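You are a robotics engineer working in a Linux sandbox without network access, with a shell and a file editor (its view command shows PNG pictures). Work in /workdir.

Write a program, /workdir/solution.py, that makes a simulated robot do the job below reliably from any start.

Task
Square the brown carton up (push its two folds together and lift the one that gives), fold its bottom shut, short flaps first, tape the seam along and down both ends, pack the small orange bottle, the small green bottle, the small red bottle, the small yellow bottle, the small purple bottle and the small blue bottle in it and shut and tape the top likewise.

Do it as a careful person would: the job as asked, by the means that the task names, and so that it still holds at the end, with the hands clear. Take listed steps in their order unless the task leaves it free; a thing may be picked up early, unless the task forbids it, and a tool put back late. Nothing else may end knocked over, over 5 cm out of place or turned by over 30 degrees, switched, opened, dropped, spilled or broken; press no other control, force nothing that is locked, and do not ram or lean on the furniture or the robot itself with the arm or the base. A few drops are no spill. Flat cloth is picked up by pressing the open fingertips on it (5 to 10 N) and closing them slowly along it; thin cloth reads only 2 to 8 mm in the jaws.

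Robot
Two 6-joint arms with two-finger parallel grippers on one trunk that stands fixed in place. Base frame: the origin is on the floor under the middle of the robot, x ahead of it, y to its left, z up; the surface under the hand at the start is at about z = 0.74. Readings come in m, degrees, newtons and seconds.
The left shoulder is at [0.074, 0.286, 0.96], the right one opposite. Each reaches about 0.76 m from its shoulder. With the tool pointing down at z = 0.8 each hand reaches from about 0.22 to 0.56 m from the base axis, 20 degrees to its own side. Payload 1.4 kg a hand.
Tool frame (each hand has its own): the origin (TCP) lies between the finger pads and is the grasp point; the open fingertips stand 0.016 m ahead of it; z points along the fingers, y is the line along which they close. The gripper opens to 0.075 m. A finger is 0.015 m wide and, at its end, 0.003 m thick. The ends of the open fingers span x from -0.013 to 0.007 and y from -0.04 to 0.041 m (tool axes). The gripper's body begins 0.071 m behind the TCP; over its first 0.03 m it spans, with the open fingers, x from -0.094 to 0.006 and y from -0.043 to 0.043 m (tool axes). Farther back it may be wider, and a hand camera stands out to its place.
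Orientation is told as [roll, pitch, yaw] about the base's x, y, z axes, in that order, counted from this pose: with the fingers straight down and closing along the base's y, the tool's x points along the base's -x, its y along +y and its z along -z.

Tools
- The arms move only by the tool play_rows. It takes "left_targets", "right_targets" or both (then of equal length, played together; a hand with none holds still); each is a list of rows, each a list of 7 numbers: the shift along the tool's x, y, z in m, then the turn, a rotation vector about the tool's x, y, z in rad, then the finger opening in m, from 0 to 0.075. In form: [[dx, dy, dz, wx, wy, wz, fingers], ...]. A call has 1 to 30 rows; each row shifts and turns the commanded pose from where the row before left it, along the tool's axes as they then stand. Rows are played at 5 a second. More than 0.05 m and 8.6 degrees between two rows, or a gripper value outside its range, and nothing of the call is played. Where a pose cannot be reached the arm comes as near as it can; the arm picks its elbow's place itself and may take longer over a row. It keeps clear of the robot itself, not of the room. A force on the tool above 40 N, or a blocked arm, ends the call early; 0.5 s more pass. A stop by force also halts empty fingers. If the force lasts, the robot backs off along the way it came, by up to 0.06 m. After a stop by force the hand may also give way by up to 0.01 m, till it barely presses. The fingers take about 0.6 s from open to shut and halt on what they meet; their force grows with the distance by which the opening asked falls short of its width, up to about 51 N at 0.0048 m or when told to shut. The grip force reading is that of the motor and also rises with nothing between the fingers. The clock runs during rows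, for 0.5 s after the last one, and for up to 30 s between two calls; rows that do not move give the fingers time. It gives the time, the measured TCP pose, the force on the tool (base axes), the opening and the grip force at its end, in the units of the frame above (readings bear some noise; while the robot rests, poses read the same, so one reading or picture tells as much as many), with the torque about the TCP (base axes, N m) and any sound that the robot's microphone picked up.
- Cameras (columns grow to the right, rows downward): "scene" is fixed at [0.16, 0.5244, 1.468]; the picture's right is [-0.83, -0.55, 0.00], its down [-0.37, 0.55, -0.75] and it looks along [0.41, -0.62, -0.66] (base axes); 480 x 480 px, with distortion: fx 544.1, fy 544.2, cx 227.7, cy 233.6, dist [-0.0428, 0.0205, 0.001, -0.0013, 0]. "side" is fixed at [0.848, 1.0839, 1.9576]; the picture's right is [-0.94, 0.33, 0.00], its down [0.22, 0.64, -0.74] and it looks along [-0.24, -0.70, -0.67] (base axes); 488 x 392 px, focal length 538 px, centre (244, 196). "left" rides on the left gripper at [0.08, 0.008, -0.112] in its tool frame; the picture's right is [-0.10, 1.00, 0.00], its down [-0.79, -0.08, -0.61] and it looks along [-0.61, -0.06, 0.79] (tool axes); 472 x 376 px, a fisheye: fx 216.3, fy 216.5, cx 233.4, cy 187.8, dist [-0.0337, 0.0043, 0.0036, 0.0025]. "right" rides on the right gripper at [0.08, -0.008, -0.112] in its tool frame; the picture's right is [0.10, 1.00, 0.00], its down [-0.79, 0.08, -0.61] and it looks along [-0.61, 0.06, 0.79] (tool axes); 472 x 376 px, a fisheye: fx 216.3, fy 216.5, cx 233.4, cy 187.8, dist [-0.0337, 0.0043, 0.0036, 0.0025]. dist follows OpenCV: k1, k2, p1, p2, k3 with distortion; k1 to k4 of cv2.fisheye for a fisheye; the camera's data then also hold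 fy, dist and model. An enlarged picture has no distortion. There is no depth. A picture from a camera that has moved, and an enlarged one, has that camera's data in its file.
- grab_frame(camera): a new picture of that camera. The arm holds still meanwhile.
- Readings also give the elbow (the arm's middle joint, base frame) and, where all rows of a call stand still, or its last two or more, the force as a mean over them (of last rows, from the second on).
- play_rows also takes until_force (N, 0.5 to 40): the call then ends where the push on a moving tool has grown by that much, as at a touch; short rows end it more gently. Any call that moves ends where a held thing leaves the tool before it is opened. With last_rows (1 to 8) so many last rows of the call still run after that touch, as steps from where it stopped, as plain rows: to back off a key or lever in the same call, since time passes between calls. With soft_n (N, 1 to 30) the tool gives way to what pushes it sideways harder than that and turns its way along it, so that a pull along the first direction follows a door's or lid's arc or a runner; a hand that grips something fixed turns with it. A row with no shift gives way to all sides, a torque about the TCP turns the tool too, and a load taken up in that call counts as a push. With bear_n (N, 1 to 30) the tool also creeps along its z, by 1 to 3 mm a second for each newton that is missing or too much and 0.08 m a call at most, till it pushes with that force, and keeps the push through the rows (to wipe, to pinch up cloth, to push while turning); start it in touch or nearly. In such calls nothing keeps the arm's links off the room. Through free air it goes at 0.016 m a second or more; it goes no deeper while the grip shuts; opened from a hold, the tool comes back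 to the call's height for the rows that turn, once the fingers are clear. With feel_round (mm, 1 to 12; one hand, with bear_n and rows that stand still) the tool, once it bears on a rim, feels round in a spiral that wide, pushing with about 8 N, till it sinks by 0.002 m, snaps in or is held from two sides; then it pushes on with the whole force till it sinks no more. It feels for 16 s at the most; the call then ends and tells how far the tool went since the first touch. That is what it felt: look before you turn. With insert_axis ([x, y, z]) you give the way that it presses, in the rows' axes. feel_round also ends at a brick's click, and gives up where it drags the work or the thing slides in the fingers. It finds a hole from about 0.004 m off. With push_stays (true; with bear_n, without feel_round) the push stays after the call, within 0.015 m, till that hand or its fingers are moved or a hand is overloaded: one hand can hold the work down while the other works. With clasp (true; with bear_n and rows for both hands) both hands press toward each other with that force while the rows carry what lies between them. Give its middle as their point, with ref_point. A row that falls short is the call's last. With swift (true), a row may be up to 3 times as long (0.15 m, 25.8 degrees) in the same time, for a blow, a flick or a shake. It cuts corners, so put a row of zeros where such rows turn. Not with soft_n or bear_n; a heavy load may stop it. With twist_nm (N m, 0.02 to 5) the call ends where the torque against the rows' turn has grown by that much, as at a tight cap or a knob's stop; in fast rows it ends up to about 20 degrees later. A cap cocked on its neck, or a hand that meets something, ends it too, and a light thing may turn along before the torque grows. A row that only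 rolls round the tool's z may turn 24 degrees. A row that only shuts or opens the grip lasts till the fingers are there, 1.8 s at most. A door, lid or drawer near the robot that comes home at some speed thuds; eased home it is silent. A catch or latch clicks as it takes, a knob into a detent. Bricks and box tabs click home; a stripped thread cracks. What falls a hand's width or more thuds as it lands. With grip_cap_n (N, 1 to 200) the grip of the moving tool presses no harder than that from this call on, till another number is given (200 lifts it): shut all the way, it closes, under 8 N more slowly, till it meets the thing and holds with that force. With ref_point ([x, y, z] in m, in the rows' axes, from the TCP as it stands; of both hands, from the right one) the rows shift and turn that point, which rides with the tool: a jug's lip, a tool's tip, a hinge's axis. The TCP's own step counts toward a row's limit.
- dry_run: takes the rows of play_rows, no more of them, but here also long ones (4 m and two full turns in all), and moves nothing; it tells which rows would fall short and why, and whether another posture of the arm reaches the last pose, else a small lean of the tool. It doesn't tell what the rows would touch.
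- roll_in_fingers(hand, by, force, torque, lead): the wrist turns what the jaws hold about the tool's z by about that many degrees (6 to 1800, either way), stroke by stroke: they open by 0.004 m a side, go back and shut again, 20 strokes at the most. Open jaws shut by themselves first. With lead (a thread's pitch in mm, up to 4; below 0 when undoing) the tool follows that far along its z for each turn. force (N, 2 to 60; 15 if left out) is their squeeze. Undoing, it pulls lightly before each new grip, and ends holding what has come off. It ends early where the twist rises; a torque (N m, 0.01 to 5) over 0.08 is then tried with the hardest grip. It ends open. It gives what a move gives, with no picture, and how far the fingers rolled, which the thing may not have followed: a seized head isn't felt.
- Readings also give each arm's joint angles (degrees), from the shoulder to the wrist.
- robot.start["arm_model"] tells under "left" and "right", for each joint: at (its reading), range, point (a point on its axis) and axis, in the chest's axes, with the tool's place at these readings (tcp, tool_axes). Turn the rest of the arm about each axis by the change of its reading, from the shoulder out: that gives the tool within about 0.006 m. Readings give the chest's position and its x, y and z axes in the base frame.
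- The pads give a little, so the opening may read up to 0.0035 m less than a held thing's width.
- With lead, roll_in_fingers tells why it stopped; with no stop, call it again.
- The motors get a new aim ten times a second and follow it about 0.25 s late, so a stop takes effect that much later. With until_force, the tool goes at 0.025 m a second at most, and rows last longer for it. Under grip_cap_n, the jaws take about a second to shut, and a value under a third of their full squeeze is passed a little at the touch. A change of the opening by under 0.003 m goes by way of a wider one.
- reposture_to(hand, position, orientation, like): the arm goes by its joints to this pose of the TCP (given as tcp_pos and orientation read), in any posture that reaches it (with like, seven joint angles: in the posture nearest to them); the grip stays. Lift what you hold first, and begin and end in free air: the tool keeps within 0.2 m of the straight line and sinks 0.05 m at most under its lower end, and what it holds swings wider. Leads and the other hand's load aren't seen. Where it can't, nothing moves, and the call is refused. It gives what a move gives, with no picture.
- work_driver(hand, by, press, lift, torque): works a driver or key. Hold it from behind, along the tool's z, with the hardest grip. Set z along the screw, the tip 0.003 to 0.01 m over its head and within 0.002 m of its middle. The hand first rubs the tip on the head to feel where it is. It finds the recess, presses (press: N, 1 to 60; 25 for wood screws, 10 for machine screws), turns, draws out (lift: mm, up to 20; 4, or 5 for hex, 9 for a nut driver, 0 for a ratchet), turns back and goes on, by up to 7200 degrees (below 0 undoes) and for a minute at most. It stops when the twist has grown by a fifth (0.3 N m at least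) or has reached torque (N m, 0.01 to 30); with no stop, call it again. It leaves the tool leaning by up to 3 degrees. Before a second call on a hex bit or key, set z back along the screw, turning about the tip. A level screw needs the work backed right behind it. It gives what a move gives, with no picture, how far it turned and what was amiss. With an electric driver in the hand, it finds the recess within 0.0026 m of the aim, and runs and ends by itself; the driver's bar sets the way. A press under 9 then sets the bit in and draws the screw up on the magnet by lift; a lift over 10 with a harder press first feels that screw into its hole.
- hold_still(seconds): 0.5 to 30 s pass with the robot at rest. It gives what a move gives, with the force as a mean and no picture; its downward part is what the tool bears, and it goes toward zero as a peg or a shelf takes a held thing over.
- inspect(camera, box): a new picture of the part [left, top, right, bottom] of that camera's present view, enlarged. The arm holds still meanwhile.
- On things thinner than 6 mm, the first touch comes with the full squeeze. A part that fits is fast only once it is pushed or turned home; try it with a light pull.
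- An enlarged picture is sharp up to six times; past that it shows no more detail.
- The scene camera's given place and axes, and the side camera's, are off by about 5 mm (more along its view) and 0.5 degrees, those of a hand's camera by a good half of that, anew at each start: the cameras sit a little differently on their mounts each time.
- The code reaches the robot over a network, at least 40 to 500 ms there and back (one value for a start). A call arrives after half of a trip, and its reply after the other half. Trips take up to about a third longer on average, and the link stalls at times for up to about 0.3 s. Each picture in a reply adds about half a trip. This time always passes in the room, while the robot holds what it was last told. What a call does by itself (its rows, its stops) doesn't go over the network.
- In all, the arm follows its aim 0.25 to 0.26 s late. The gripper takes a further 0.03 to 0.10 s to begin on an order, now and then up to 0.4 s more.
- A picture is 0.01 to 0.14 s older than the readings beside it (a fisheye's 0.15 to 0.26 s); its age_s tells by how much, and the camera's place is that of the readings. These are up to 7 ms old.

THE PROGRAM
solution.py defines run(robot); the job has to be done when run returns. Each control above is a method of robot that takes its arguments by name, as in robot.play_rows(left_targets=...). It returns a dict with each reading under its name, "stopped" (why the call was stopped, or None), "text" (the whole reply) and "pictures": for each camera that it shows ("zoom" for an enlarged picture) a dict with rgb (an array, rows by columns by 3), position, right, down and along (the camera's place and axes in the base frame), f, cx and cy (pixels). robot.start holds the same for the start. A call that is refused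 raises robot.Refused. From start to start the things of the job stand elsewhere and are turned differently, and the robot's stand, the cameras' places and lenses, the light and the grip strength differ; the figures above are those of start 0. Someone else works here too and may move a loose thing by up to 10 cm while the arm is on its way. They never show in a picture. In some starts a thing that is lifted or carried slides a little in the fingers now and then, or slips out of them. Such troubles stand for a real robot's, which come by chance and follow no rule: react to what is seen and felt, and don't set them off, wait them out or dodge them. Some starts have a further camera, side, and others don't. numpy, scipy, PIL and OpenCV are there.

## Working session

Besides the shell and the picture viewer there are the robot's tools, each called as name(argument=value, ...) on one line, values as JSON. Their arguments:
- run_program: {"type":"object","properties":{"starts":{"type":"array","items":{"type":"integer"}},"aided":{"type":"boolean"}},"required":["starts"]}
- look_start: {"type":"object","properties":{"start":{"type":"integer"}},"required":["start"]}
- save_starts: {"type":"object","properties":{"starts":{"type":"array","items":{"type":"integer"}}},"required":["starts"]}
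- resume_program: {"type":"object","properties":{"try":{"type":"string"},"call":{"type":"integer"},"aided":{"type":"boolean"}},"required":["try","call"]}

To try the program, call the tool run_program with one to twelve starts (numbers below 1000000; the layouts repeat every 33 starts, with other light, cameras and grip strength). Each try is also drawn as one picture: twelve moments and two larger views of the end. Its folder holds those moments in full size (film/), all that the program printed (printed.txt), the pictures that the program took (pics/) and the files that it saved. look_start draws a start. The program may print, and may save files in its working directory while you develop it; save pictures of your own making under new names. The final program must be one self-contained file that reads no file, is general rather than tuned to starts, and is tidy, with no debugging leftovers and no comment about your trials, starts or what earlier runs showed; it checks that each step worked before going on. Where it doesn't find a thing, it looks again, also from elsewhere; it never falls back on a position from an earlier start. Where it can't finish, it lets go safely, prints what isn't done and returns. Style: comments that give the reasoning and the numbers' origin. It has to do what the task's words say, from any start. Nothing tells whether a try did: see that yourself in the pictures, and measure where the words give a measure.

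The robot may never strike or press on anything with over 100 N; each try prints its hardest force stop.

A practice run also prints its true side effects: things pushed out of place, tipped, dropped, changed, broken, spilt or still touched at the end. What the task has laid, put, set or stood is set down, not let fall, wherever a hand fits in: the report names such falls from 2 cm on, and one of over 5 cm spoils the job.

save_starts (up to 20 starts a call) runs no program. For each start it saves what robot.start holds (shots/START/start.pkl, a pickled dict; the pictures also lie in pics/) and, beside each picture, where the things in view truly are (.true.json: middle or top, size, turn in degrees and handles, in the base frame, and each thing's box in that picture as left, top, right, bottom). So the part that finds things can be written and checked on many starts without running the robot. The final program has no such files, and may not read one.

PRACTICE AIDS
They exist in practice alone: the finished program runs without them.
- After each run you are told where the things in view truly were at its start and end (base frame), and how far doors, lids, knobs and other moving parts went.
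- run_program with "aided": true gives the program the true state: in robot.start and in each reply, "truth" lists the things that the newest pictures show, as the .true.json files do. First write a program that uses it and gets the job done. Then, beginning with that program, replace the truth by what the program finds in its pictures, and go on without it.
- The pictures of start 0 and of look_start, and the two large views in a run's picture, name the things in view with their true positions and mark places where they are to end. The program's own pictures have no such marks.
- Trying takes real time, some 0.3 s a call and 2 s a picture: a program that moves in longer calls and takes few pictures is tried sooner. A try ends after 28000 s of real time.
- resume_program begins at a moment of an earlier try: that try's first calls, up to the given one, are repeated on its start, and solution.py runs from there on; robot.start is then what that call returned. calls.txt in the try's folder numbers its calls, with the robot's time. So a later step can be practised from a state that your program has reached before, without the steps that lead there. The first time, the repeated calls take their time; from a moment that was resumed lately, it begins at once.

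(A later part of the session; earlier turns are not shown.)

```bash
cd /workdir; cat src/head.py src/base.py
```

```text
"""Squares a flat carton up, shuts and tapes its bottom, packs six bottles in it, and shuts and tapes its top.

The arms are soft and their readings are some millimetres off. So the program presses by commanding a pose beyond the touch, by as
much as the joints' stiffness asks for, and before each touch it fits a model of the carton, and the arm's own error, to new pictures.
Each step ends with a check. After a failed one the hands let go, the program looks how things stand, and goes on from there.

Lengths are in metres, angles in degrees and forces in newtons. Poses are 4 x 4 matrices in the base frame unless told otherwise.
The sizes of the carton, the bottles, the tape gun and the fingers are measured from pictures.
"""
import contextlib
import itertools
import re

import cv2
import numpy as np
from scipy.optimize import linear_sum_assignment
from scipy.spatial.transform import Rotation

TABLE = 0.74
HANDS = ("left", "right")
SIDE = {"left": 1.0, "right": -1.0}
OPEN = 0.075
X, Y, Z = np.eye(3)
DOWN = np.diag([-1.0, 1.0, -1.0])


def vec(*a):
    return np.array(a, float)


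def unit(v):
    v = np.asarray(v, float)
    return v / np.linalg.norm(v)


def rot(axis, deg):
    return Rotation.from_rotvec(unit(axis) * np.radians(deg)).as_matrix()


def pose(p, R=None):
    T = np.eye(4)
    T[:3, 3] = p
    if R is not None:
        T[:3, :3] = R
    return T


def inv(T):
    return pose(-T[:3, :3].T @ T[:3, 3], T[:3, :3].T)


def apply(T, P):
    return np.asarray(P, float) @ T[:3, :3].T + T[:3, 3]


def shifted(T, d):
    return pose(T[:3, 3] + d, T[:3, :3])


def turned(T, point, axis, deg):
    R = rot(axis, deg)
    return pose(point + R @ (T[:3, 3] - point), R @ T[:3, :3])


def axes(z, x=None, y=None):
    z = unit(z)
    if y is None:
        y = unit(np.cross(z, x))
        return np.column_stack([np.cross(y, z), y, z])
    x = unit(np.cross(y, z))
    return np.column_stack([x, np.cross(z, x), z])


def rotvec(R):
    return Rotation.from_matrix(R).as_rotvec()


def blend(A, B, s):
    w = rotvec(A[:3, :3].T @ B[:3, :3])
    return pose((1 - s) * A[:3, 3] + s * B[:3, 3], A[:3, :3] @ Rotation.from_rotvec(s * w).as_matrix())


def gap(A, B):
    return np.linalg.norm(A[:3, 3] - B[:3, 3]), np.degrees(np.linalg.norm(rotvec(A[:3, :3].T @ B[:3, :3])))


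def wrap(deg):
    return (deg + 180.0) % 360.0 - 180.0


def level(v):
    return v * vec(1, 1, 0)


def yaw_of(T):
    return atan2d(T[1, 0], T[0, 0])


def cosd(a):
    return np.cos(np.radians(a))


def sind(a):
    return np.sin(np.radians(a))


def atan2d(a, b):
    return np.degrees(np.arctan2(a, b))


# Arm lengths, from the joint points in robot.start["arm_model"].
UPPER, FORE, WRIST, FORE_BEND = 0.264, 0.2523, 0.074, 13.76
WRIST_TO_TCP = vec(0.044, 0.0, 0.1665)
LIMITS = np.array([[-148, 173], [-88, 118], [16, 175], [-88, 88], [2, 178], [-118, 118]], float)
# The fingertips and the hand's camera, in the tool's axes.
TIP, EYE = vec(0.0, 0.0, 0.016), vec(0.08, 0.0, -0.112)


def ik(hand, T):
    """The six joint angles for a tool pose. Beyond the arm's reach the elbow's angle runs out of its range, so margin() notices it."""
    s = SIDE[hand]
    R = T[:3, :3]
    w = T[:3, 3] - R @ WRIST_TO_TCP - vec(0.06, 0.3 * s, 0.96)
    az = atan2d(w[1], w[0])
    out, nrm = vec(cosd(az), sind(az), 0), vec(-sind(az), cosd(az), 0)
    z = R[:, 2]
    elev = atan2d(z[2], z @ out)
    if elev > 90:
        elev -= 360
    side = np.degrees(np.arcsin(np.clip(z @ nrm, -1, 1)))
    r, h = w @ out - 0.02 - WRIST * cosd(elev), w[2] - WRIST * sind(elev)
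    c = (r * r + h * h - UPPER ** 2 - FORE ** 2) / (2 * UPPER * FORE)
    bend = np.degrees(np.arccos(np.clip(c, -1, 1)))
    up = atan2d(h, r) + atan2d(FORE * sind(bend), UPPER + FORE * cosd(bend))
    j2, j3 = 90 - up, bend + FORE_BEND
    x0 = sind(elev) * out - cosd(elev) * Z
    roll = atan2d(np.cross(x0, R[:, 0]) @ z, x0 @ R[:, 0])
    return vec(-s * az, j2, j3 - 300 * max(c - 1, 0), 90 - j2 - j3 - elev, 90 + s * side, -s * roll)


def fk(hand, q, points=False):
    """The tool pose for six joint angles, and if asked for, the places of shoulder, elbow, wrist and the wrist's centre."""
    s = SIDE[hand]
    az = -s * q[0]
    out, nrm = vec(cosd(az), sind(az), 0), vec(-sind(az), cosd(az), 0)

    def way(e):
        return cosd(e) * out + sind(e) * Z

    elev = 90 - q[1] - q[2] - q[3]
    sh = vec(0.06, 0.3 * s, 0.96) + 0.02 * out
    el = sh + UPPER * way(90 - q[1])
    wr = el + FORE * way(90 + FORE_BEND - q[1] - q[2])
    w = wr + WRIST * way(elev)
    side = s * (q[4] - 90)
    z = cosd(side) * way(elev) + sind(side) * nrm
    x0 = way(elev - 90)
    x = cosd(q[5]) * x0 - s * sind(q[5]) * np.cross(z, x0)
    R = np.column_stack([x, np.cross(z, x), z])
    T = pose(w + R @ WRIST_TO_TCP, R)
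    return (T, np.array([sh, el, wr, w])) if points else T


def margin(hand, T):
    """How many degrees the joints are from their limits. A wrist or camera near the shoulder's axis counts as a limit too."""
    q, aside = ik(hand, T), np.hypot(*(apply(T, [-WRIST_TO_TCP, EYE])[:, :2] - (0.06, 0.3 * SIDE[hand])).T) - (0.12, 0.1)
    bend = q[2] - LIMITS[2, 0]
    return min((q - LIMITS[:, 0]).min(), (LIMITS[:, 1] - q).min(), 400 * aside.min(), max(bend, 0) ** 2 / 45)


# A finger as balls (x, z, radius): its straight front edge, and its back, which stops a flap along a slope of 47 degrees.
FINGER_BALLS = [(0.0, 0.012, 0.004), (-0.002, -0.012, 0.007), (-0.005, -0.036, 0.011), (-0.008, -0.06, 0.014),
                (-0.019, -0.008, 0.007), (-0.033, -0.023, 0.009), (-0.047, -0.038, 0.011), (-0.062, -0.056, 0.013)]


def gripper(hand, opening):
    """Balls (x, y, z, radius) that cover the fingers, their racks, the motor and the camera, in the tool's axes."""
    balls = [(x, s * (opening / 2 + 0.7 * r), z, r) for x, z, r in FINGER_BALLS for s in (-1, 1)]
    balls += [(x, s * (0.045 - opening / 4), -0.085, 0.016) for x in (-0.01, -0.044, -0.078) for s in (-1, 1)]
    balls += [(-0.044, 0, z, 0.031) for z in (-0.11, -0.14, -0.17)]
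    return balls + [(0.02, 0, -0.122, 0.008), (0.05, 0, -0.122, 0.008), (0.08, 0.008 * SIDE[hand], -0.112, 0.018)]


def body(hand, T, opening=0.0, held=()):
    """Balls (centres, radii) that cover the hand and the arm."""
    balls = np.array([*gripper(hand, opening), *held])
    shoulder, elbow, wrist, centre = fk(hand, ik(hand, T), True)[1]
    across = unit(np.cross(shoulder - vec(0.06, 0.3 * SIDE[hand], 0.96), Z))
    knee = elbow + 0.06 * rot(across, 90 - FORE_BEND) @ unit(wrist - elbow)
    motor = centre + 0.066 * np.cross(across, unit(centre - wrist))
    arm = np.vstack([np.linspace(wrist, motor, 3)[1:], np.linspace(wrist, knee, 6), np.linspace(elbow, shoulder, 5)[:3]])
    return np.vstack([apply(T, balls[:, :3]), arm]), np.r_[balls[:, 3], 0.036, 0.036, np.linspace(0.036, 0.07, 6), np.full(3, 0.06)]


def tool(back, left, yaw):
    """The tool's axes when it is turned by yaw and its wrist then leans back (to the robot) and to the left."""
    return Rotation.from_rotvec(np.radians([-left, -back, 0])).as_matrix() @ rot(Z, yaw) @ DOWN


def bearing(hand, p):
    return atan2d(p[1] - 0.3 * SIDE[hand], p[0] - 0.06)


def reaching(hand, p, lean, turn=0.0):
    """The tool's axes when it leans from p toward its own shoulder, which gives it the longest reach."""
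    return rot(Z, bearing(hand, p) + turn) @ tool(lean, 0, 0)


# The table, the plate that the arms stand on, the mast between them, and the side on which the table stands against a wall.
FIXED = [(pose(vec(0.7, 0, TABLE - 0.1)), vec(0.5, 1, 0.1)), (pose(vec(0, 0, 0.88)), vec(0.145, 0.45, 0.03)),
         (pose(vec(0, 0, 1.3)), vec(0.06, 0.06, 0.5)), (pose(vec(0.5, -0.7, 1)), vec(1, 0.2, 1))]


def room(balls, solids):
    """The least distance between balls and boxes (pose, half sizes)."""
    least = 1.0
    for T, half in solids:
        d = np.abs(apply(inv(T), balls[0])) - half
        least = min(least, (np.linalg.norm(np.maximum(d, 0), axis=1) + np.minimum(d.max(1), 0) - balls[1]).min())
    return least


def apart(a, b):
    return (np.linalg.norm(a[0][:, None] - b[0], axis=2) - a[1][:, None] - b[1]).min()


def at(p, R, ref=TIP):
    """The tool pose that has the tool's point ref at p."""
    return pose(np.asarray(p, float) - R @ ref, R)


def project(cam, P):
    """The pixels at which a camera shows the points P, by OpenCV's lens models."""
    d = np.asarray(P, float) - cam["position"]
    x, y, z = d @ cam["right"], d @ cam["down"], d @ cam["along"]
    if cam.get("model") == "fisheye":
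        r = np.maximum(np.hypot(x, y), 1e-9)
        t, k = np.arctan2(r, z), cam["dist"]
        s = t * (1 + k[0] * t ** 2 + k[1] * t ** 4 + k[2] * t ** 6 + k[3] * t ** 8) / r
        a, b = x * s, y * s
    else:
        z = np.maximum(z, 1e-3)
        a, b = x / z, y / z
        if cam.get("model") == "radial":
            k1, k2, p1, p2, k3 = cam["dist"]
            r2 = a * a + b * b
            s = 1 + k1 * r2 + k2 * r2 ** 2 + k3 * r2 ** 3
            a, b = a * s + 2 * p1 * a * b + p2 * (r2 + 2 * a * a), b * s + p1 * (r2 + 2 * b * b) + 2 * p2 * a * b
    return np.stack([cam["f"] * a + cam["cx"], cam.get("fy", cam["f"]) * b + cam["cy"]], -1)


# Joint stiffness (N m / rad) and the lag that friction causes (degrees), from command against reading.
STIFF = vec(80, 80, 80, 10, 10, 10)
LAG = vec(0.37, 1.05, 0.95, 1.15, 0.9, 0.7)
# How fast that lag builds up with a joint's speed (s), and the step of each joint in one row of free travel (degrees).
CREEP = vec(6, 10, 8, 3, 4, 2.5)
STRIDE = vec(4.5, 4, 5, 7, 7, 7.5)
NONE = np.zeros(3)


def jacobian(hand, q, ref=TIP):
    T, (shoulder, elbow, wrist, centre) = fk(hand, q, True)
    s, p = SIDE[hand], apply(T, ref)
    across = vec(sind(s * q[0]), cosd(q[0]), 0)
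    turns = np.array([-s * Z, across, across, across, s * np.cross(unit(centre - wrist), across), -s * T[:3, 2]])
    return np.cross(turns, p - np.array([vec(0.06, 0.3 * s, 0), shoulder, elbow, wrist, centre, centre])).T


def strides(a, b):
    return np.linspace(a, b, int(1.99 + np.abs((a - b) / STRIDE).max()))[1:]


def threaded(first, last, lack, most):
    """The stops on a way through a narrow gap, or None. Two trees of ways grow from its ends till they meet, content with less and less room."""
    trees, chance = ([[first]], [[last]]), np.random.default_rng(0)

    def clear(q):
        return lack(q) < slack

    def grow(tree, aim):
        way = min(tree, key=lambda way: np.linalg.norm((way[-1] - aim) / STRIDE))
        for q in itertools.takewhile(clear, strides(way[-1], aim)):
            way = way + [q]
            tree.append(way)
        return way

    for n, slack in enumerate(np.arange(0.002, most, 4e-6)):
        tree, other = trees[n % 2], trees[1 - n % 2]
        a = grow(tree, tree[chance.integers(len(tree))][-1] + chance.normal(size=6) * STRIDE * chance.choice((1, 3)))
        b = grow(other, a[-1])
        if np.allclose(a[-1], b[-1]):
            ahead, stops = b + a[::-1] if n % 2 else a + b[::-1], []
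            while len(ahead) > 1:
                ahead = ahead[next(k for k in range(len(ahead) - 1, 0, -1) if k == 1 or all(map(clear, strides(ahead[0], ahead[k])))):]
                stops.append(ahead[0])
            return stops


class Trouble(Exception):
    """A step did not work."""


class Arms:
    """Moves the soft arms. goal is where a hand is meant to be, cmd what the robot has been told, and off the error of the joints' readings."""

    def __init__(self, robot):
        self.robot = robot
        self.last = robot.start if "left_tcp_pos" in robot.start else robot.hold_still(seconds=0.5)
        self.cmd, self.goal, self.push, self.lead, self.trim = {}, {}, {}, {}, {}
        self.grip = {h: OPEN if self.width(h) > 0.07 else 0.0 for h in HANDS}
        self.things, self.heard, self.stale, self.rests = list, "", set(), {}
        self.sag = {h: np.zeros(6) for h in HANDS}
        self.off = {h: np.zeros(6) for h in HANDS}
        self.load = {h: (0.0, NONE) for h in HANDS}
        self.point = {h: TIP for h in HANDS}
        self.held = {h: np.zeros((0, 4)) for h in HANDS}
        self.rebase(*HANDS)

    def rebase(self, *hands):
        for h in hands:
            self.cmd[h], self.goal[h] = self.reading(h), self.read(h)
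            self.push[h], self.trim[h], self.lead[h] = NONE, NONE, np.zeros(6)
        self.stale.update(hands)

    def anchor(self, hand):
        """Rows are steps from the commanded pose, which is not told, and which a stop changes. This sets it to where the hand is."""
        self.stale.discard(hand)
        here, (position, orientation, joints) = self.reading(hand), (self.last[hand + k] for k in ("_tcp_pos", "_orientation", "_joint angles"))
        with contextlib.suppress(self.robot.Refused):
            self.last, self.cmd[hand] = self.robot.reposture_to(hand=hand, position=position, orientation=orientation, like=joints), here
            print("   anchored", hand, self.robot.n, np.round(gap(here, self.reading(hand)), 3), self.last["stopped"])  # DBG

    def reading(self, hand):
        return pose(self.last[hand + "_tcp_pos"], Rotation.from_euler("xyz", self.last[hand + "_orientation"], degrees=True).as_matrix() @ DOWN)

    def read(self, hand):
        return fk(hand, ik(hand, self.reading(hand)) + self.off[hand])

    def correct(self, hand, off):
        """Takes a new estimate of how far the joints truly are from their readings; the arm stays where it is."""
        self.goal[hand] = fk(hand, ik(hand, self.goal[hand]) + off - self.off[hand])
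        self.off[hand] = off

    def tip(self, hand):
        return apply(self.read(hand), self.point[hand])

    def miss(self, hand):
        return apply(self.goal[hand], self.point[hand]) - self.tip(hand)

    def width(self, hand):
        return self.last[hand + "_grip_width"]

    def force(self, hand):
        return np.array(self.last.get(hand + "_mean force", self.last[hand + "_ft_force"]))

    def command(self, hand, T, push, most=17.0):
        """The pose to command so that the hand gets to T and pushes there, in spite of sag, friction and its load."""
        q = ik(hand, T)
        step = q - ik(hand, self.goal[hand])
        if np.abs(step).max() > 1e-6:
            self.lead[hand] = np.clip(step / 0.2 * CREEP, -LAG, LAG)
        self.goal[hand], self.push[hand] = T, push
        weight, middle = self.load[hand]
        torque = jacobian(hand, q, self.point[hand]).T @ push + jacobian(hand, q, middle)[2] * weight
        aim, ahead = ik(hand, shifted(T, self.trim[hand])) - self.off[hand], self.lead[hand] + self.sag[hand] + np.degrees(torque / STIFF)
        # A tool that stays 20 degrees behind its command is taken for blocked.
        twist = gap(fk(hand, aim), fk(hand, aim + ahead))[1]
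        self.twist = max(getattr(self, "twist", 0), twist)  # DBG
        return fk(hand, np.clip(aim + ahead * most / max(twist, most), *LIMITS.T))

    def parted(self, aims, least):
        """The aims, moved till they have the least gaps to the other arm and to the robot's body, and the gaps that they have."""
        for _ in range(4):
            balls = {h: body(h, aims.get(h, self.cmd[h]), self.grip[h]) for h in HANDS}
            gaps, moves = np.ones(2), {h: NONE for h in aims}
            for h in aims:
                P, radii = balls[h]
                stand = np.vstack([P.clip(T[:3, 3] - half, T[:3, 3] + half) for T, half in FIXED[1:3]]), 0.0
                for k, (Q, others) in enumerate((balls[HANDS[h == "left"]], stand)):
                    d = np.linalg.norm(P[:, None] - Q, axis=2) - radii[:, None] - others
                    i, j = np.unravel_index(d.argmin(), d.shape)
                    gaps[k] = min(gaps[k], d[i, j])
                    moves[h] = moves[h] + unit(P[i] - Q[j] + 1e-6) * max(least[k] - d[i, j], 0) / (1 if k else len(aims))
            if (gaps > least - 0.001).all():
                break
            self.parting = np.maximum(getattr(self, "parting", 0), least - gaps)  # DBG
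            aims = {h: shifted(T, moves[h]) for h, T in aims.items()}
        return aims, gaps

    def rows(self, steps, least):
        """The rows for as many steps as fit into one call, the commands at their end, the step of each row, and the least gaps."""
        rows, cmd, owners, nearest = {h + "_targets": [] for h in steps[0][0]}, dict(self.cmd), [], 1.0
        for i, (aims, openings) in enumerate(steps):
            aims, gaps = self.parted(aims, least)
            parts = 1 + int(max((gap(cmd[h], aims[h]) / vec(0.049, 8.5)).max() for h in aims))
            if parts + len(owners) > 30:
                break
            owners, nearest = owners + [i] * parts, np.minimum(nearest, gaps)
            for h in aims:
                for T in [blend(cmd[h], aims[h], (k + 1) / parts) for k in range(parts)]:
                    D, cmd[h] = inv(cmd[h]) @ T, T
                    rows[h + "_targets"].append([float(a) for a in (*D[:3, 3], *rotvec(D[:3, :3]), openings[h])])
        return rows, cmd, owners, nearest

    def eased(self, hand, path):
        """Draws a long last row out, so that the arm does not swing past its end and stick there."""
        before, (T, opening, push) = path[-2][0] if len(path) > 1 else self.goal[hand], path[-1]
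        step = np.abs(ik(hand, T) - ik(hand, before)).max()
        shares = (0.5, 0.78, 0.92, 1) if step > 2.5 else (0.55, 0.85, 1) if step > 0.8 else (1,)
        return path[:-1] + [(blend(before, T, s), opening, push) for s in shares]

    def play(self, paths, twist=17.0):
        """paths: {hand: [(pose, opening, push), ...]}, one entry a row."""
        paths, steps, done, least = {h: self.eased(h, p) for h, p in paths.items()}, [], 0, vec(-0.008, 0.002)
        for h, p in paths.items():  # DBG
            T = min((r[0] for r in p), key=lambda T: margin(h, T))  # DBG
            if margin(h, T) < -1: print("   limit", h, ik(h, T).round())  # DBG
        for i in range(max(map(len, paths.values()))):
            row = {h: path[min(i, len(path) - 1)] for h, path in paths.items()}
            self.grip.update({h: opening for h, (_, opening, _) in row.items()})
            steps.append(({h: self.command(h, T, push, twist) for h, (T, _, push) in row.items()}, dict(self.grip)))
        if self.twist > 17: print('   twist', self.robot.n + 1, round(self.twist)); self.twist = 0  # DBG
        while done < len(steps):
            rows, cmd, owners, nearest = self.rows(steps[done:], least)
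            # The robot keeps the commanded poses clear of itself, though a hand that presses never gets to its own.
            answer = self.robot.dry_run(**rows)["text"] if nearest.min() < 0.05 else ""
            met = np.array(["other arm" in answer, "robot's body" in answer]) & (least < 0.05)
            if met.any():
                least = np.where(met, np.maximum(least, nearest) + 0.006, least)
                continue
            if np.any(getattr(self, 'parting', 0)): print('   parted', self.robot.n + 1, np.round(self.parting * 1000), np.round(least * 1000)); self.parting = 0  # DBG
            self.last, self.cmd = self.robot.play_rows(**rows), cmd
            self.heard += "".join(re.findall(r"\brip\b|\bsnap\b", " ".join(re.findall("heard.*", self.last["text"]))))
            stop = self.last["stopped"]
            if stop or "out of reach" in self.last["text"]: print("!!", self.robot.n, (stop or "")[:120], [l[:6] + l[50:] for l in self.last["text"].split("\n") if "reach" in l], nearest)  # DBG
            if stop or "out of reach" in self.last["text"]:
                self.stale.update(HANDS)
            if stop:
                # A stop takes the push off both hands. One that presses may be taken for blocked, and then goes on more gently.
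                row = re.search(r"row (\d+).*blocked", stop)
                if row and twist > 13 and any(self.push[h].any() for h in paths):
                    self.cmd, done = {h: self.reading(h) for h in HANDS}, done + owners[int(row.group(1)) - 1]
                    later = {h: paths.get(h, [])[done:] or [(self.goal[h], self.grip[h], self.push[h])] for h in HANDS}
                    return self.play({h: [(*p[0][:2], s * p[0][2]) for s in (0.4, 0.7)] + p for h, p in later.items()}, twist - 2)
                self.rebase(*HANDS)
                raise Trouble(stop.split("): ")[-1].split(";")[0])
            if any(float(m) > 0.015 or float(deg) > 8 for m, deg in re.findall(r"short by ([\d.]+) m and ([\d.]+)", self.last["text"])):
                pushes = dict(self.push)
                self.rebase(*paths)
                self.cmd.update({h: self.command(h, self.goal[h], pushes[h]) for h in paths})
                raise Trouble("a pose was out of reach")
            done += owners[-1] + 1

    def path(self, hand, goals=None, grip=None, push=NONE, speed=0.15, spin=40.0):
        """Rows of 0.2 s on straight lines through the goals, over which the hand's push changes to push."""
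        T, poses, F = self.goal[hand], [], pose(self.point[hand])
        for G in [T] if goals is None else [goals] if isinstance(goals, np.ndarray) else goals:
            d, a = gap(T, G)
            n = 1 + int(max(d / (0.2 * speed), a / (0.2 * spin), 0 if poses else np.linalg.norm(push - self.push[hand]) / 3))
            poses += [blend(T @ F, G @ F, (i + 1) / n) @ inv(F) for i in range(n)]
            T = G
        pushes = np.linspace(self.push[hand], push, len(poses) + 1)[1:]
        return [(T, self.grip[hand] if grip is None else grip, f) for T, f in zip(poses, pushes)]

    def freedom(self, hand, opening):
        """A function that tells how far a pose is from the things, from the other arm and from the joints' limits."""
        other = HANDS[hand == "left"]
        # A hand that presses is commanded well beyond its true place, and the robot guards the commanded place too.
        arm = [np.concatenate(both) for both in zip(*(body(other, T[other], self.grip[other], self.held[other]) for T in (self.goal, self.cmd)))]
        things = self.things()

        def free(T):
            balls = body(hand, T, opening, self.held[hand])
            return vec(room(balls, things), room(balls, FIXED), apart(balls, arm) - 0.01, margin(hand, T) / 250)

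        return free

    def travel(self, hand, G, grip=None):
        """Goes to G through free air, by a short detour that keeps clear of the things and the other arm."""
        if hand in self.stale:
            self.anchor(hand)
        S, self.trim[hand] = self.goal[hand], NONE
        self.grip[hand] = min(self.grip[hand], OPEN if grip is None else grip)
        free = self.freedom(hand, self.grip[hand])
        ends, chance = [(T, free(T) - 0.003) for T in (S, G)], np.random.default_rng(0)
        first, last = ik(hand, S), ik(hand, G)

        def way(via):
            stops = [first, *via, last]
            return [q for a, b in zip(stops, stops[1:]) for q in strides(a, b)] or [last]

        def lack(q):
            # Close to the two ends no more room is asked for than they have themselves.
            T = fk(hand, q)
            return (np.min([f + 0.25 * gap(T, E)[0] for E, f in ends], axis=0).clip(max=0.025) - free(T)).max()

        def cost(via, bound):
            length, worst = np.linalg.norm(np.diff([first, *via, last], axis=0) / STRIDE, axis=1).sum(), 0.0
            for q in sorted(way(via), key=lambda q: chance.random()):
                worst = max(worst, lack(q))
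                if length + 5000 * worst > bound:
                    break
            return length + 5000 * worst, worst, via

        def exits(T):
            ways = [ik(hand, shifted(T, d)) for d in (NONE, -0.06 * T[:3, 2], 0.06 * Z, 0.13 * Z, 0.1 * Z - 0.06 * T[:3, 2])]
            return [(q, q - vec(outward, 0, 0, 0, 0, 0)) for outward in (0, 25, 50) for q in ways]

        best = (1e9,)
        for via in [p + q[::-1] for p in exits(S) for q in exits(G)]:
            best = min(best, cost(np.array(via), best[0]), key=lambda c: c[0])
        for n in range(600):
            if best[1] < n * 1e-5:
                break
            via = best[2] + chance.normal(size=6) * STRIDE * chance.choice((0.5, 1.5, 4)) * chance.choice(2, (4, 1))
            best = min(best, cost(via, best[0]), key=lambda c: c[0])
        via = best[1] > 0.008 and threaded(first, last, lack, min(best[1] - 0.002, 0.018)) or best[2]
        if best[1] > 0.004: print("   tight travel", hand, round(best[1] * 1000), round(max(map(lack, way(via))) * 1000), len(way(via)), [(f * 1000).round() for _, f in ends])  # DBG
        rows = [(fk(hand, q), self.grip[hand], NONE) for q in way(via)]
        self.play({hand: rows if grip is None else self.eased(hand, rows) + [(G, grip, NONE)]})
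        self.learn(hand)

    def move(self, hand, goals=None, **how):
        return self.play({hand: self.path(hand, goals, **how)})

    def both(self, left, right, pushes=(NONE, NONE), grips=(None, None), **how):
        return self.play({h: self.path(h, G, g, f, **how) for h, G, g, f in zip(HANDS, (left, right), grips, pushes)})

    def follow(self, paths, *steered, normal=NONE):
        """Plays the paths, then adds to the steered hands' aim what they have stayed short of it, except along normal."""
        self.play(paths)
        for h in steered:
            trim = self.trim[h] + 0.7 * self.miss(h)
            self.trim[h] = np.clip(trim - (trim @ normal) * normal, -0.025, 0.025)

    def fingers(self, hand, opening):
        self.play({hand: [(self.goal[hand], opening, self.push[hand])]})
        return self.width(hand)

    def ease_off(self, *hands):
        """Takes the push off where the hand is: a fingertip that is lifted while it still sticks drags the carton along."""
        for h in hands:
            self.goal[h], self.trim[h] = shifted(self.goal[h], -self.miss(h)), NONE
        self.play({h: self.path(h) for h in hands})

    def carry(self, hand, balls=np.zeros((0, 4)), point=TIP, weight=0.0, middle=NONE):
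        """Notes what the hand holds (nothing, if nothing is given), in the tool's axes."""
        self.held[hand], self.point[hand], self.load[hand] = balls, point, (weight, middle)

    def behind(self, hand):
        return ik(hand, self.goal[hand]) - ik(hand, self.read(hand))

    def learn(self, hand):
        """After a move through free air: what the joints have stayed off their goal is their sag in this posture."""
        # Sag and friction leave 2 degrees. Twice that means that the robot has cut a row short, as it does near its limits.
        if np.abs(self.behind(hand)).max() > 4:
            self.anchor(hand)
            self.fingers(hand, self.grip[hand])
        self.sag[hand] = np.clip(self.sag[hand] + 0.7 * self.behind(hand), -3, 3)

    def settle(self, hand, within=0.002):
        """Brings a free hand onto its goal, by leading each joint with nearly the lag that its friction causes."""
        for slack in (1, 1, 1, 2, 2):
            self.learn(hand)
            if np.linalg.norm(self.miss(hand)) < slack * within:
                return
            e = self.behind(hand)
            self.lead[hand] = np.where(np.abs(e) > 0.15 * vec(1, 1, 1, 2, 2, 4), 0.85 * np.sign(e) * LAG, 0.5 * self.lead[hand])
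            self.fingers(hand, self.grip[hand])
```

```bash
cd /workdir; sed -n 1,215p src/job2.py
```

```text
# The gun as balls, and the two grips on its handle. Only the second leaves the wrist room for the whole stroke.
GUN_BALLS = np.array([(*p, 0.031) for p in ROLL + ring(0.027, n=6)] + [(0.1, -0.025, 0, 0.028)] +
                     [(0.138, -0.045, z, 0.016) for z in (-0.014, 0.014)] + [(x, -0.018, 0, 0.017) for x in (-0.05, -0.08, -0.11, -0.14)])
CARRY_GRIP = at(vec(-0.052, -0.018, -0.018), rot(Y, -25) @ DOWN)
WORK_GRIP = at(vec(-0.047, -0.018, -0.018), rot(Z, 180) @ DOWN)
# The gun's weight, as the arm reads it, and its roller's radius.
GUN_WEIGHT, ROLLER_ROUND = 4.3, 0.012


def gun_balls(grip):
    return np.c_[apply(inv(grip), GUN_BALLS[:, :3]), GUN_BALLS[:, 3]]


def gun_stand(S):
    """Where the gun lies ready: at the table's edge, turned so far that the wrist gets round to the working grip."""
    p = vec(max(S.edge + 0.035, 0.31), min(0.27, S.gun_home[1, 3] - 0.045), TABLE + GUN_HEIGHT)
    return at(p, rot(Z, bearing("left", p) + 72), level(WORK_GRIP[:3, 3]))


def take_gun(A, S, grip):
    """Lifts the gun by its handle. For the working grip it returns where the roll was in the hand before that."""
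    for _ in range(5):
        guess = S.gun
        A.travel("left", shifted(guess @ grip, 0.1 * Z), 0.06)
        S.gun = gun_in(S.view("left"))
        if S.gun is None:
            S.gun = guess
            find_gun(A, S)
        elif (gap(S.gun, guess) < vec(0.025, 12)).all():
            T = S.gun @ grip
            print("   gun", (S.gun[:3, 3] - TRUTH["blue tape gun"]["centre"]).round(3), round(yaw_of(S.gun) - TRUTH["blue tape gun"]["yaw"])) if not MOCK else 0  # DBG
            A.move("left", backed(T, 0.045), speed=0.08)
            A.settle("left")
            A.move("left", T, speed=0.06)
            A.settle("left")
            if 0.019 < A.fingers("left", 0) < 0.026 or MOCK:
                S.gun, S.gun_home, S.taken["left"] = None, S.gun if S.gun_home is None else S.gun_home, (S.gun, grip)
                A.carry("left", gun_balls(grip), weight=GUN_WEIGHT, middle=apply(inv(grip), 0.02 * X))
                seat = roll_in(S.view("left"), A.read("left") @ inv(grip)) if grip is WORK_GRIP else None
                A.move("left", shifted(T, 0.03 * Z), speed=0.06)
                state(A, "lifted", ["left"])  # DBG
                return seat
            A.fingers("left", 0.06)
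    raise Trouble("the tape gun could not be gripped")


def put_gun(A, S, G, grip):
    """Lays the gun down at G, and lets go only once the table bears it."""
    A.point["left"] = TIP
    A.travel("left", shifted(G @ grip, 0.025 * Z))
    A.settle("left", 0.003)
    A.move("left", G @ grip, push=-GUN_WEIGHT * Z, speed=0.03)
    A.carry("left")
    A.push["left"] = NONE
    A.ease_off("left")
    A.fingers("left", 0.06)
    state(A, "put", ["left"])  # DBG
    S.gun = G
    A.move("left", [backed(G @ grip, 0.05), shifted(backed(G @ grip, 0.05), 0.05 * Z)], speed=0.08)
    find_gun(A, S)


def ready_gun(A, S):
    if S.gun_home is None or (gap(S.gun, gun_stand(S)) > vec(0.03, 10)).any():
        take_gun(A, S, CARRY_GRIP)
        put_gun(A, S, gun_stand(S), CARRY_GRIP)


def return_gun(A, S):
    take_gun(A, S, CARRY_GRIP)
    put_gun(A, S, S.gun_home, CARRY_GRIP)
    check((gap(S.gun, S.gun_home) < vec(0.025, 15)).all(), "the tape gun is not back in its place")
    rest(A, *HANDS)


def facing(flap, angle):
    return OUT[flap] * cosd(angle) + Z * sind(angle)


def flap_point(flap, angle, along, depth, off):
    """A point at off over a flap's outer face, seen from the rim."""
    hinge = LONG * OUT[flap] - CARD * Z + along * Y if flap < RIGHT else WIDE * OUT[flap] + along * X
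    return hinge + depth * facing(flap, angle + 90) + (CARD + off) * facing(flap, angle)


class Fold:
    """A fingertip's work on one flap. lean gives the tool's axes, seen from the rim, for each angle of the flap."""

    def __init__(self, S, hand, flap, along, depth, lean, finger=0.0):
        self.S, self.A, self.hand, self.other = S, S.arms, hand, HANDS[hand == "left"]
        self.flap, self.aim, self.spot, self.lean, self.finger = flap, vec(along, depth), vec(along, depth), lean, finger
        self.opening, self.rest = min(2 * abs(finger), OPEN), 0.0

    def corner(self, angle):
        return TIP + vec(-0.005 * np.tanh(4 * facing(self.flap, angle) @ self.lean(angle)[:, 0]), self.finger, 0)

    def place(self, angle, off=0.0):
        return self.S.rim @ at(flap_point(self.flap, angle, *self.spot, off), self.lean(angle), self.corner(angle))

    def force(self, angle, brace):
        moment = (SHORT_CREASE if self.flap < RIGHT else LONG_CREASE) * np.clip(0.3 + (angle - self.rest) / (20 + self.rest / 2), 0, 1)
        # A push that slants downward helps to keep the carton in its place. With no hand to brace it, it has to be nearly plumb.
        way = np.clip(angle + (15 if self.flap < RIGHT else 25), 0 if brace else 76, 90)
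        return -moment / max(self.spot[1], 0.028) / cosd(way - angle) * self.S.rim[:3, :3] @ facing(self.flap, way)

    def touching(self):
        """Where the fingertip is on the flap, and the flap's angle that follows from it."""
        p = apply(inv(self.S.rim) @ self.A.read(self.hand), self.corner(self.S.angles[self.flap])) - flap_point(self.flap, 0, 0, 0, -CARD)
        depth = np.hypot(p @ OUT[self.flap], p[2])
        return vec(p[1] if self.flap < RIGHT else p[0], depth), atan2d(-p @ OUT[self.flap], p[2]) + np.degrees(CARD / depth)

    def come(self, *cameras):
        self.spot = self.aim
        self.A.travel(self.hand, shifted(self.place(self.S.angles[self.flap], 0.028), 0.01 * Z), self.opening)
        self.S.look(self.hand, *cameras, shift=1, turn=4)

    def land(self, weight, brace):
        A, self.rest = self.A, self.S.angles[self.flap]
        A.move(self.hand, [self.place(self.rest, off) for off in (0.016, 0.006)], speed=0.06)
        A.settle(self.hand)
        state(A, "ready %d" % self.flap)  # DBG
        A.play({self.hand: A.path(self.hand, self.place(self.rest), push=self.force(self.rest, brace)),
                self.other: A.path(self.other, push=-weight * Z - brace * level(self.force(self.rest, brace)))})

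    def bend(self, least, end, weight=0.0, brace=0.0):
        """Bends the flap to end, or till it stalls past least. The other hand bears down with weight, and meets the share brace of the sideways push."""
        A, S, angle, stalls, lead, more = self.A, self.S, self.S.angles[self.flap], 0, 0.0, 1.0
        if not A.push[self.hand].any():
            self.land(weight, brace)
        # Under this load the wrists' play lets the flap stay up to 25 degrees behind the readings, so the hand looks after each part of the arc.
        for _ in range(8):
            angles = np.linspace(angle, min(angle + 28, end + 3), 7)[2:]
            pushes = [more * self.force(a - 30 * (more - 1), brace) for a in angles]
            A.play({self.hand: [(self.place(a - lead), self.opening, push) for a, push in zip(angles, pushes)],
                    self.other: [(A.goal[self.other], A.grip[self.other], -weight * Z - brace * level(push)) for push in pushes]})
            S.angles[self.flap] = np.clip(self.touching()[1], angle - 10, angle + 45)
            S.look(self.hand, shift=0.7, turn=3, angles=np.where(np.arange(5) == self.flap, 8, 2))
            spot, angle = self.touching()
            state(A, "fold %.0f %.0f %s" % (angles[-1], angle, (spot * 1000).round()))  # DBG
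            check(0.018 < spot[1] < FLAP + 0.004 and abs(angle - angles[-1]) < 45, "the fingertip has slid off its place on the flap")
            self.spot, S.angles[self.flap] = spot + np.clip(self.aim - spot, -0.003, 0.003), angle
            stalls, lead = stalls + 1 if angle < angles[0] else 0, max(lead + 0.7 * (angle - angles[-1]), 0)
            # A flap that lags gets a harder push, turned back toward its face so that the fingertip keeps its hold.
            more = np.clip(more + (angles[-1] - angle - 6) / 60, 1, 1.5)
            if angle > end - 4 or stalls >= (1 if angle > least else 3):
                break
        check(angle > least, "the flap does not go down")
        return abs(spot[1] - self.aim[1])

    def release(self):
        """Follows the flap up till it has sprung back, to a good half of its angle, and lifts off."""
        angle, push = self.S.angles[self.flap], self.A.push[self.hand]
        self.S.angles[self.flap] = 0.55 * angle
        self.A.play({self.hand: [(self.place(angle * (0.5 + s / 2)), self.opening, s * s * push) for s in np.linspace(0.9, 0, 9)]})
        self.A.move(self.hand, shifted(self.place(angle / 2, 0.012), 0.008 * Z), speed=0.06)

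    def shut(self, weight, brace):
        """Bends the flap flat with an open hand, whose other finger has to land on the opposite flap."""
        for _ in range(4):
            if self.bend(82, 92, weight, brace) < 0.008:
                return
            self.release()
            self.come()
        raise Trouble("the fingers do not come down on both flaps")


def from_left(lean):
    """The tool's axes, seen from the rim, when it leans to the left with its camera on that side."""
    return rot(X, lean) @ axes(-Z, x=-Y)


def spread(A, S, hand, flap):
    """Bends a long flap so far out that it springs back to upright."""
    def grip(angle):
        return S.rim @ at(flap_point(flap, angle, 0, 0.038, -CARD / 2), rot(X, SIDE[hand] * (8 - angle)) @ rot(Y, 35) @ axes(-Z, x=X))

    pinch(A, S, hand, lambda: grip(S.angles[flap]), 0.04)
    A.move(hand, [grip(angle) for angle in (0, -8, -16, -24)], push=-3 * Z, speed=0.03)
    A.move(hand, [grip(-14), grip(-5)], speed=0.03)
    S.angles[flap] = -5
    A.fingers(hand, 0.04)
    A.move(hand, backed(grip(-5), 0.05), speed=0.08)
    S.look("scene", hand, shift=1, turn=4)
    state(A, "spread")  # DBG
    rest(A, hand)


def fold_short(A, S):
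    """Folds the short flaps in, and leaves one finger of the left hand standing on each."""
    # A long flap that leans in by 5 degrees locks the upright short ones. After a failed try, a lesser lean is suspect too.
    for hand, flap in zip(HANDS, (LEFT, RIGHT)):
        if S.angles[flap] > 4.5 - 4 * S.failures and S.angles[[NEAR, FAR]].min() < 15:
            spread(A, S, hand, flap)
    far = Fold(S, "left", FAR, -0.012, 0.043, lambda a: rot(Y, 8 - a / 11) @ from_left(32), 0.0375)
    near = Fold(S, "right", NEAR, 0.026, 0.031, lambda a: rot(Z, 160) @ tool(54 - a / 25, a / 30 - 22, 108), -0.0385)
    # An upright flap takes ten times the force that slides the carton, so the left hand holds the far end meanwhile.
    anchored = S.angles[FAR] < 25
    if anchored:
        pinch(A, S, "left", lambda: S.rim @ at(flap_point(FAR, S.angles[FAR], 0.008, 0.02, -CARD / 2), far.lean(0)), 0.06)
    near.come("scene")
    near.bend(78, 92, 0, float(anchored))
    if anchored:
        A.fingers("left", OPEN)
        A.move("left", far.place(S.angles[FAR], 0.018), speed=0.08)
        S.look("left", shift=0.7, turn=4)
    else:
        far.come()
    far.shut(5, 0.8)
    back = S.rim[:3, 0]
    A.both(None, [shifted(A.goal["right"], d) for d in (0.01 * Z + 0.008 * back, 0.035 * Z + 0.066 * back)], (-7 * Z, NONE))


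def right_fold(S):
```

```bash
cd /workdir; sed -n 575,662p src/job2.py; cat src/main.py src/devrun.py; grep -n "class Sight" src/see.py
```

```text
            state(A, "in", ["right"])  # DBG
            check(A.miss("right")[2] > -0.014, "the bottle does not go in")
        S.look("right", shift=0.4, turn=2, angles=(0, 1, 1, 1, 1))
        for height in (0.009, 0.006):
            A.follow({"right": A.path("right", standing(S, hold, foot + height * Z, tilt, yaw), speed=0.04)}, "right")
            state(A, "in", ["right"])  # DBG
        set_bottle(A, standing(S, hold, foot, tilt, yaw), 2 * ROUND + 0.005, 0.014)
    except Trouble:
        # A bottle that leaves the fingers between the walls is in the carton all the same.
        if 0.024 < A.width("right") < 0.04:
            A.trim["right"] = NONE
            A.move("right", [over(height) for height in (0.07, 0.12, 0.16, 0.2)], speed=0.06)
            raise
        A.carry("right")
    S.packed[colour] = level(apply(inv(S.rim) @ A.read("right") @ inv(hold), NONE))
    A.move("right", [shifted(A.goal["right"], 0.025 * Z), over(0.11)], speed=0.06)
    S.look("scene", "right", shift=1, turn=4, angles=(1, 2, 2, 2, 2))
    stowed(S); print("   noted", (S.packed[colour] * 1000).round())  # DBG


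def pack(A, S):
    arrange(A, S)
    for colour in HUES:
        if colour not in S.packed:
            stow(A, S, colour)


def worked(step, A, *more):
    try:
        step(A, *more)
    except Exception as trouble:
        if not isinstance(trouble, (Trouble, A.robot.Refused)): import traceback; print("CRASH", traceback.format_exc())  # DBG
        print("Trouble: %s." % trouble)
        troubled(A)  # DBG
        return False
    return True


def withdraw(A, hand):
    if 0.001 < A.width(hand) < 0.045:
        A.fingers(hand, 0.045)
    A.move(hand, shifted(backed(A.goal[hand], 0.03), 0.01 * Z), speed=0.06)


def let_go(A, S):
    """Frees the hands after a failed step. What they still carry goes back to where it was taken from."""
    worked(Arms.ease_off, A, *HANDS)
    empty = [hand for hand in HANDS if not len(A.held[hand]) or A.width(hand) < 0.015]
    for hand in empty:
        A.carry(hand)
        worked(withdraw, A, hand)
    for hand, put in zip(HANDS, (put_gun, stand_bottle)):
        if hand not in empty:
            worked(put, A, S, *S.taken[hand])
    for hand in HANDS:
        if not len(A.held[hand]):
            worked(rest, A, hand)


def take_stock(A, S):
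    """Looks how things stand after a failed step."""
    check(not any(len(A.held[hand]) for hand in HANDS), "a hand is not free")
    if not S.bottles and not S.packed:
        return
    # Let go, a folded flap springs back by nearly half, unless tape or a long flap keeps it down.
    held = S.angles
    sprung = np.r_[held[0], np.where(held[1:5] > 16, 0.62 * held[1:5] - 8, held[1:5]), held[5:]]
    guesses = [np.where(np.isin(np.arange(9), kept), held, sprung) for kept in ((), (NEAR, FAR), (NEAR, FAR, RIGHT), (NEAR, FAR, RIGHT, LEFT))]
    S.angles, S.maybe = guesses[int(held[RIGHT] > 55)], S.maybe + [(S.rim, angles) for angles in np.unique(guesses, axis=0)]
    doubt = (2, 0, 0, 18, 0) if lies_flat(S) else np.r_[8, 6 + sprung[1:5].clip(0, 40) / 4]
    worked(lambda A: S.look("scene", shift=3, turn=12, angles=doubt), A)
    for hand in HANDS:
        overlook(A, S, hand, 0.2 * SIDE[hand])
    S.look(*CAMERAS, shift=2, turn=8, angles=doubt)
    find_gun(A, S)
    find_bottles(A, S)


STEPS = [("find the things", survey), ("square the carton up", square_up), ("shut and tape the bottom", shut), ("turn the carton over", turn_over),
         ("pack the bottles", pack), ("shut and tape the top", shut), ("put the tape gun back", return_gun)]


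def achieved(step, A, S):
    for S.failures in range(7):
        if (not S.failures or worked(take_stock, A, S)) and worked(step, A, S):
            return True
        let_go(A, S)
    return False


def run(robot):
    A = Arms(robot)
    S = Sight(A)
    steps = list(STEPS)
    while steps and achieved(steps[0][1], A, S):
        del steps[0]
    # The tape gun goes back to its place even if the carton is not finished.
    if len(steps) > 1 and (S.gun_home is None or worked(find_gun, A, S) and worked(return_gun, A, S)):
        del steps[-1]
    if steps:
        let_go(A, S)
    print("Not done: %s." % "; ".join(name for name, _ in steps) if steps else "Done: the carton is packed, shut and taped.")


def run(robot):
    robot, A, S, first = begin(robot)
    names = ['%d%s' % (i, s.__name__) for i, (_, s) in enumerate(STEPS)]
    try:
        for name, (_, step) in list(zip(names, STEPS))[int(''.join(c for c in first if c.isdigit())) if first else 0:STOP]:
            mark(A, name)
            if not achieved(step, A, S): print('GAVE UP'); return
            if 990 <= STARTNO < 1980: return topple(A, S)
            if 3000 <= STARTNO < 3100 and step in (square_up, pack):
                if not worked(upset, A, S): let_go(A, S); take_stock(A, S)
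        mark(A, '%dnext' % min(STOP, len(STEPS)))
    except Exception as t:
        import traceback; print('CRASH', traceback.format_exc()); troubled(A)
def upset(A, S):
    if not S.packed:
        pinch_raised(A, S); T = A.goal['right']; U = shifted(turned(T, S.rim[:3, 3], Z, 25 * (-1) ** STARTNO), vec(-0.01, 0.03, 0)); A.move('right', U, speed=0.05); S.rim = U @ inv(T) @ S.rim
        let_go(A, S); take_stock(A, S); S.angles[0] = 82; print('UPSET'); square_up(A, S)
    arrange(A, S)
    for hand, flap in zip(HANDS, (LEFT, RIGHT)): spread(A, S, hand, flap)
def topple(A, S):
    """Practice for raise_bottle: lets bottles go, tilted, a little above the table."""
    r = np.random.default_rng(STARTNO)
    for colour in sorted(HUES, key=lambda c: reach('right', S.bottles[c]))[1:4]:
        mark(A, '0topple'); take_bottle(A, S, colour, dict.fromkeys((40,), 0.02)); free = A.freedom('right', 0.04); T = shifted(A.goal['right'], 0.04 * Z); T0 = T
        T = max((pose(vec(.06 + .59 * cosd(b), -.3 + .59 * sind(b), T[2, 3]), rot(Z, b - bearing('right', T[:3, 3])) @ T[:3, :3]) for b in range(-8, 35, 3)), key=lambda T: min(free(T)[:3])); A.travel('right', T)
        U = max((turned(T, T[:3, 3], rot(Z, bearing('right', T[:3, 3]) + r.uniform(-30, 30) + 180 * r.integers(2)) @ X, 40) for _ in range(5)), key=lambda U: min(free(U).min(), 0.015))
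        A.move('right', [T, U]); A.fingers('right', 0.06); A.carry('right'); A.robot.hold_still(seconds=2); rest(A, 'right')
        if not achieved(find_bottles, A, S): print('GAVE UP'); return
STOP = 99
264:class Sight:
```

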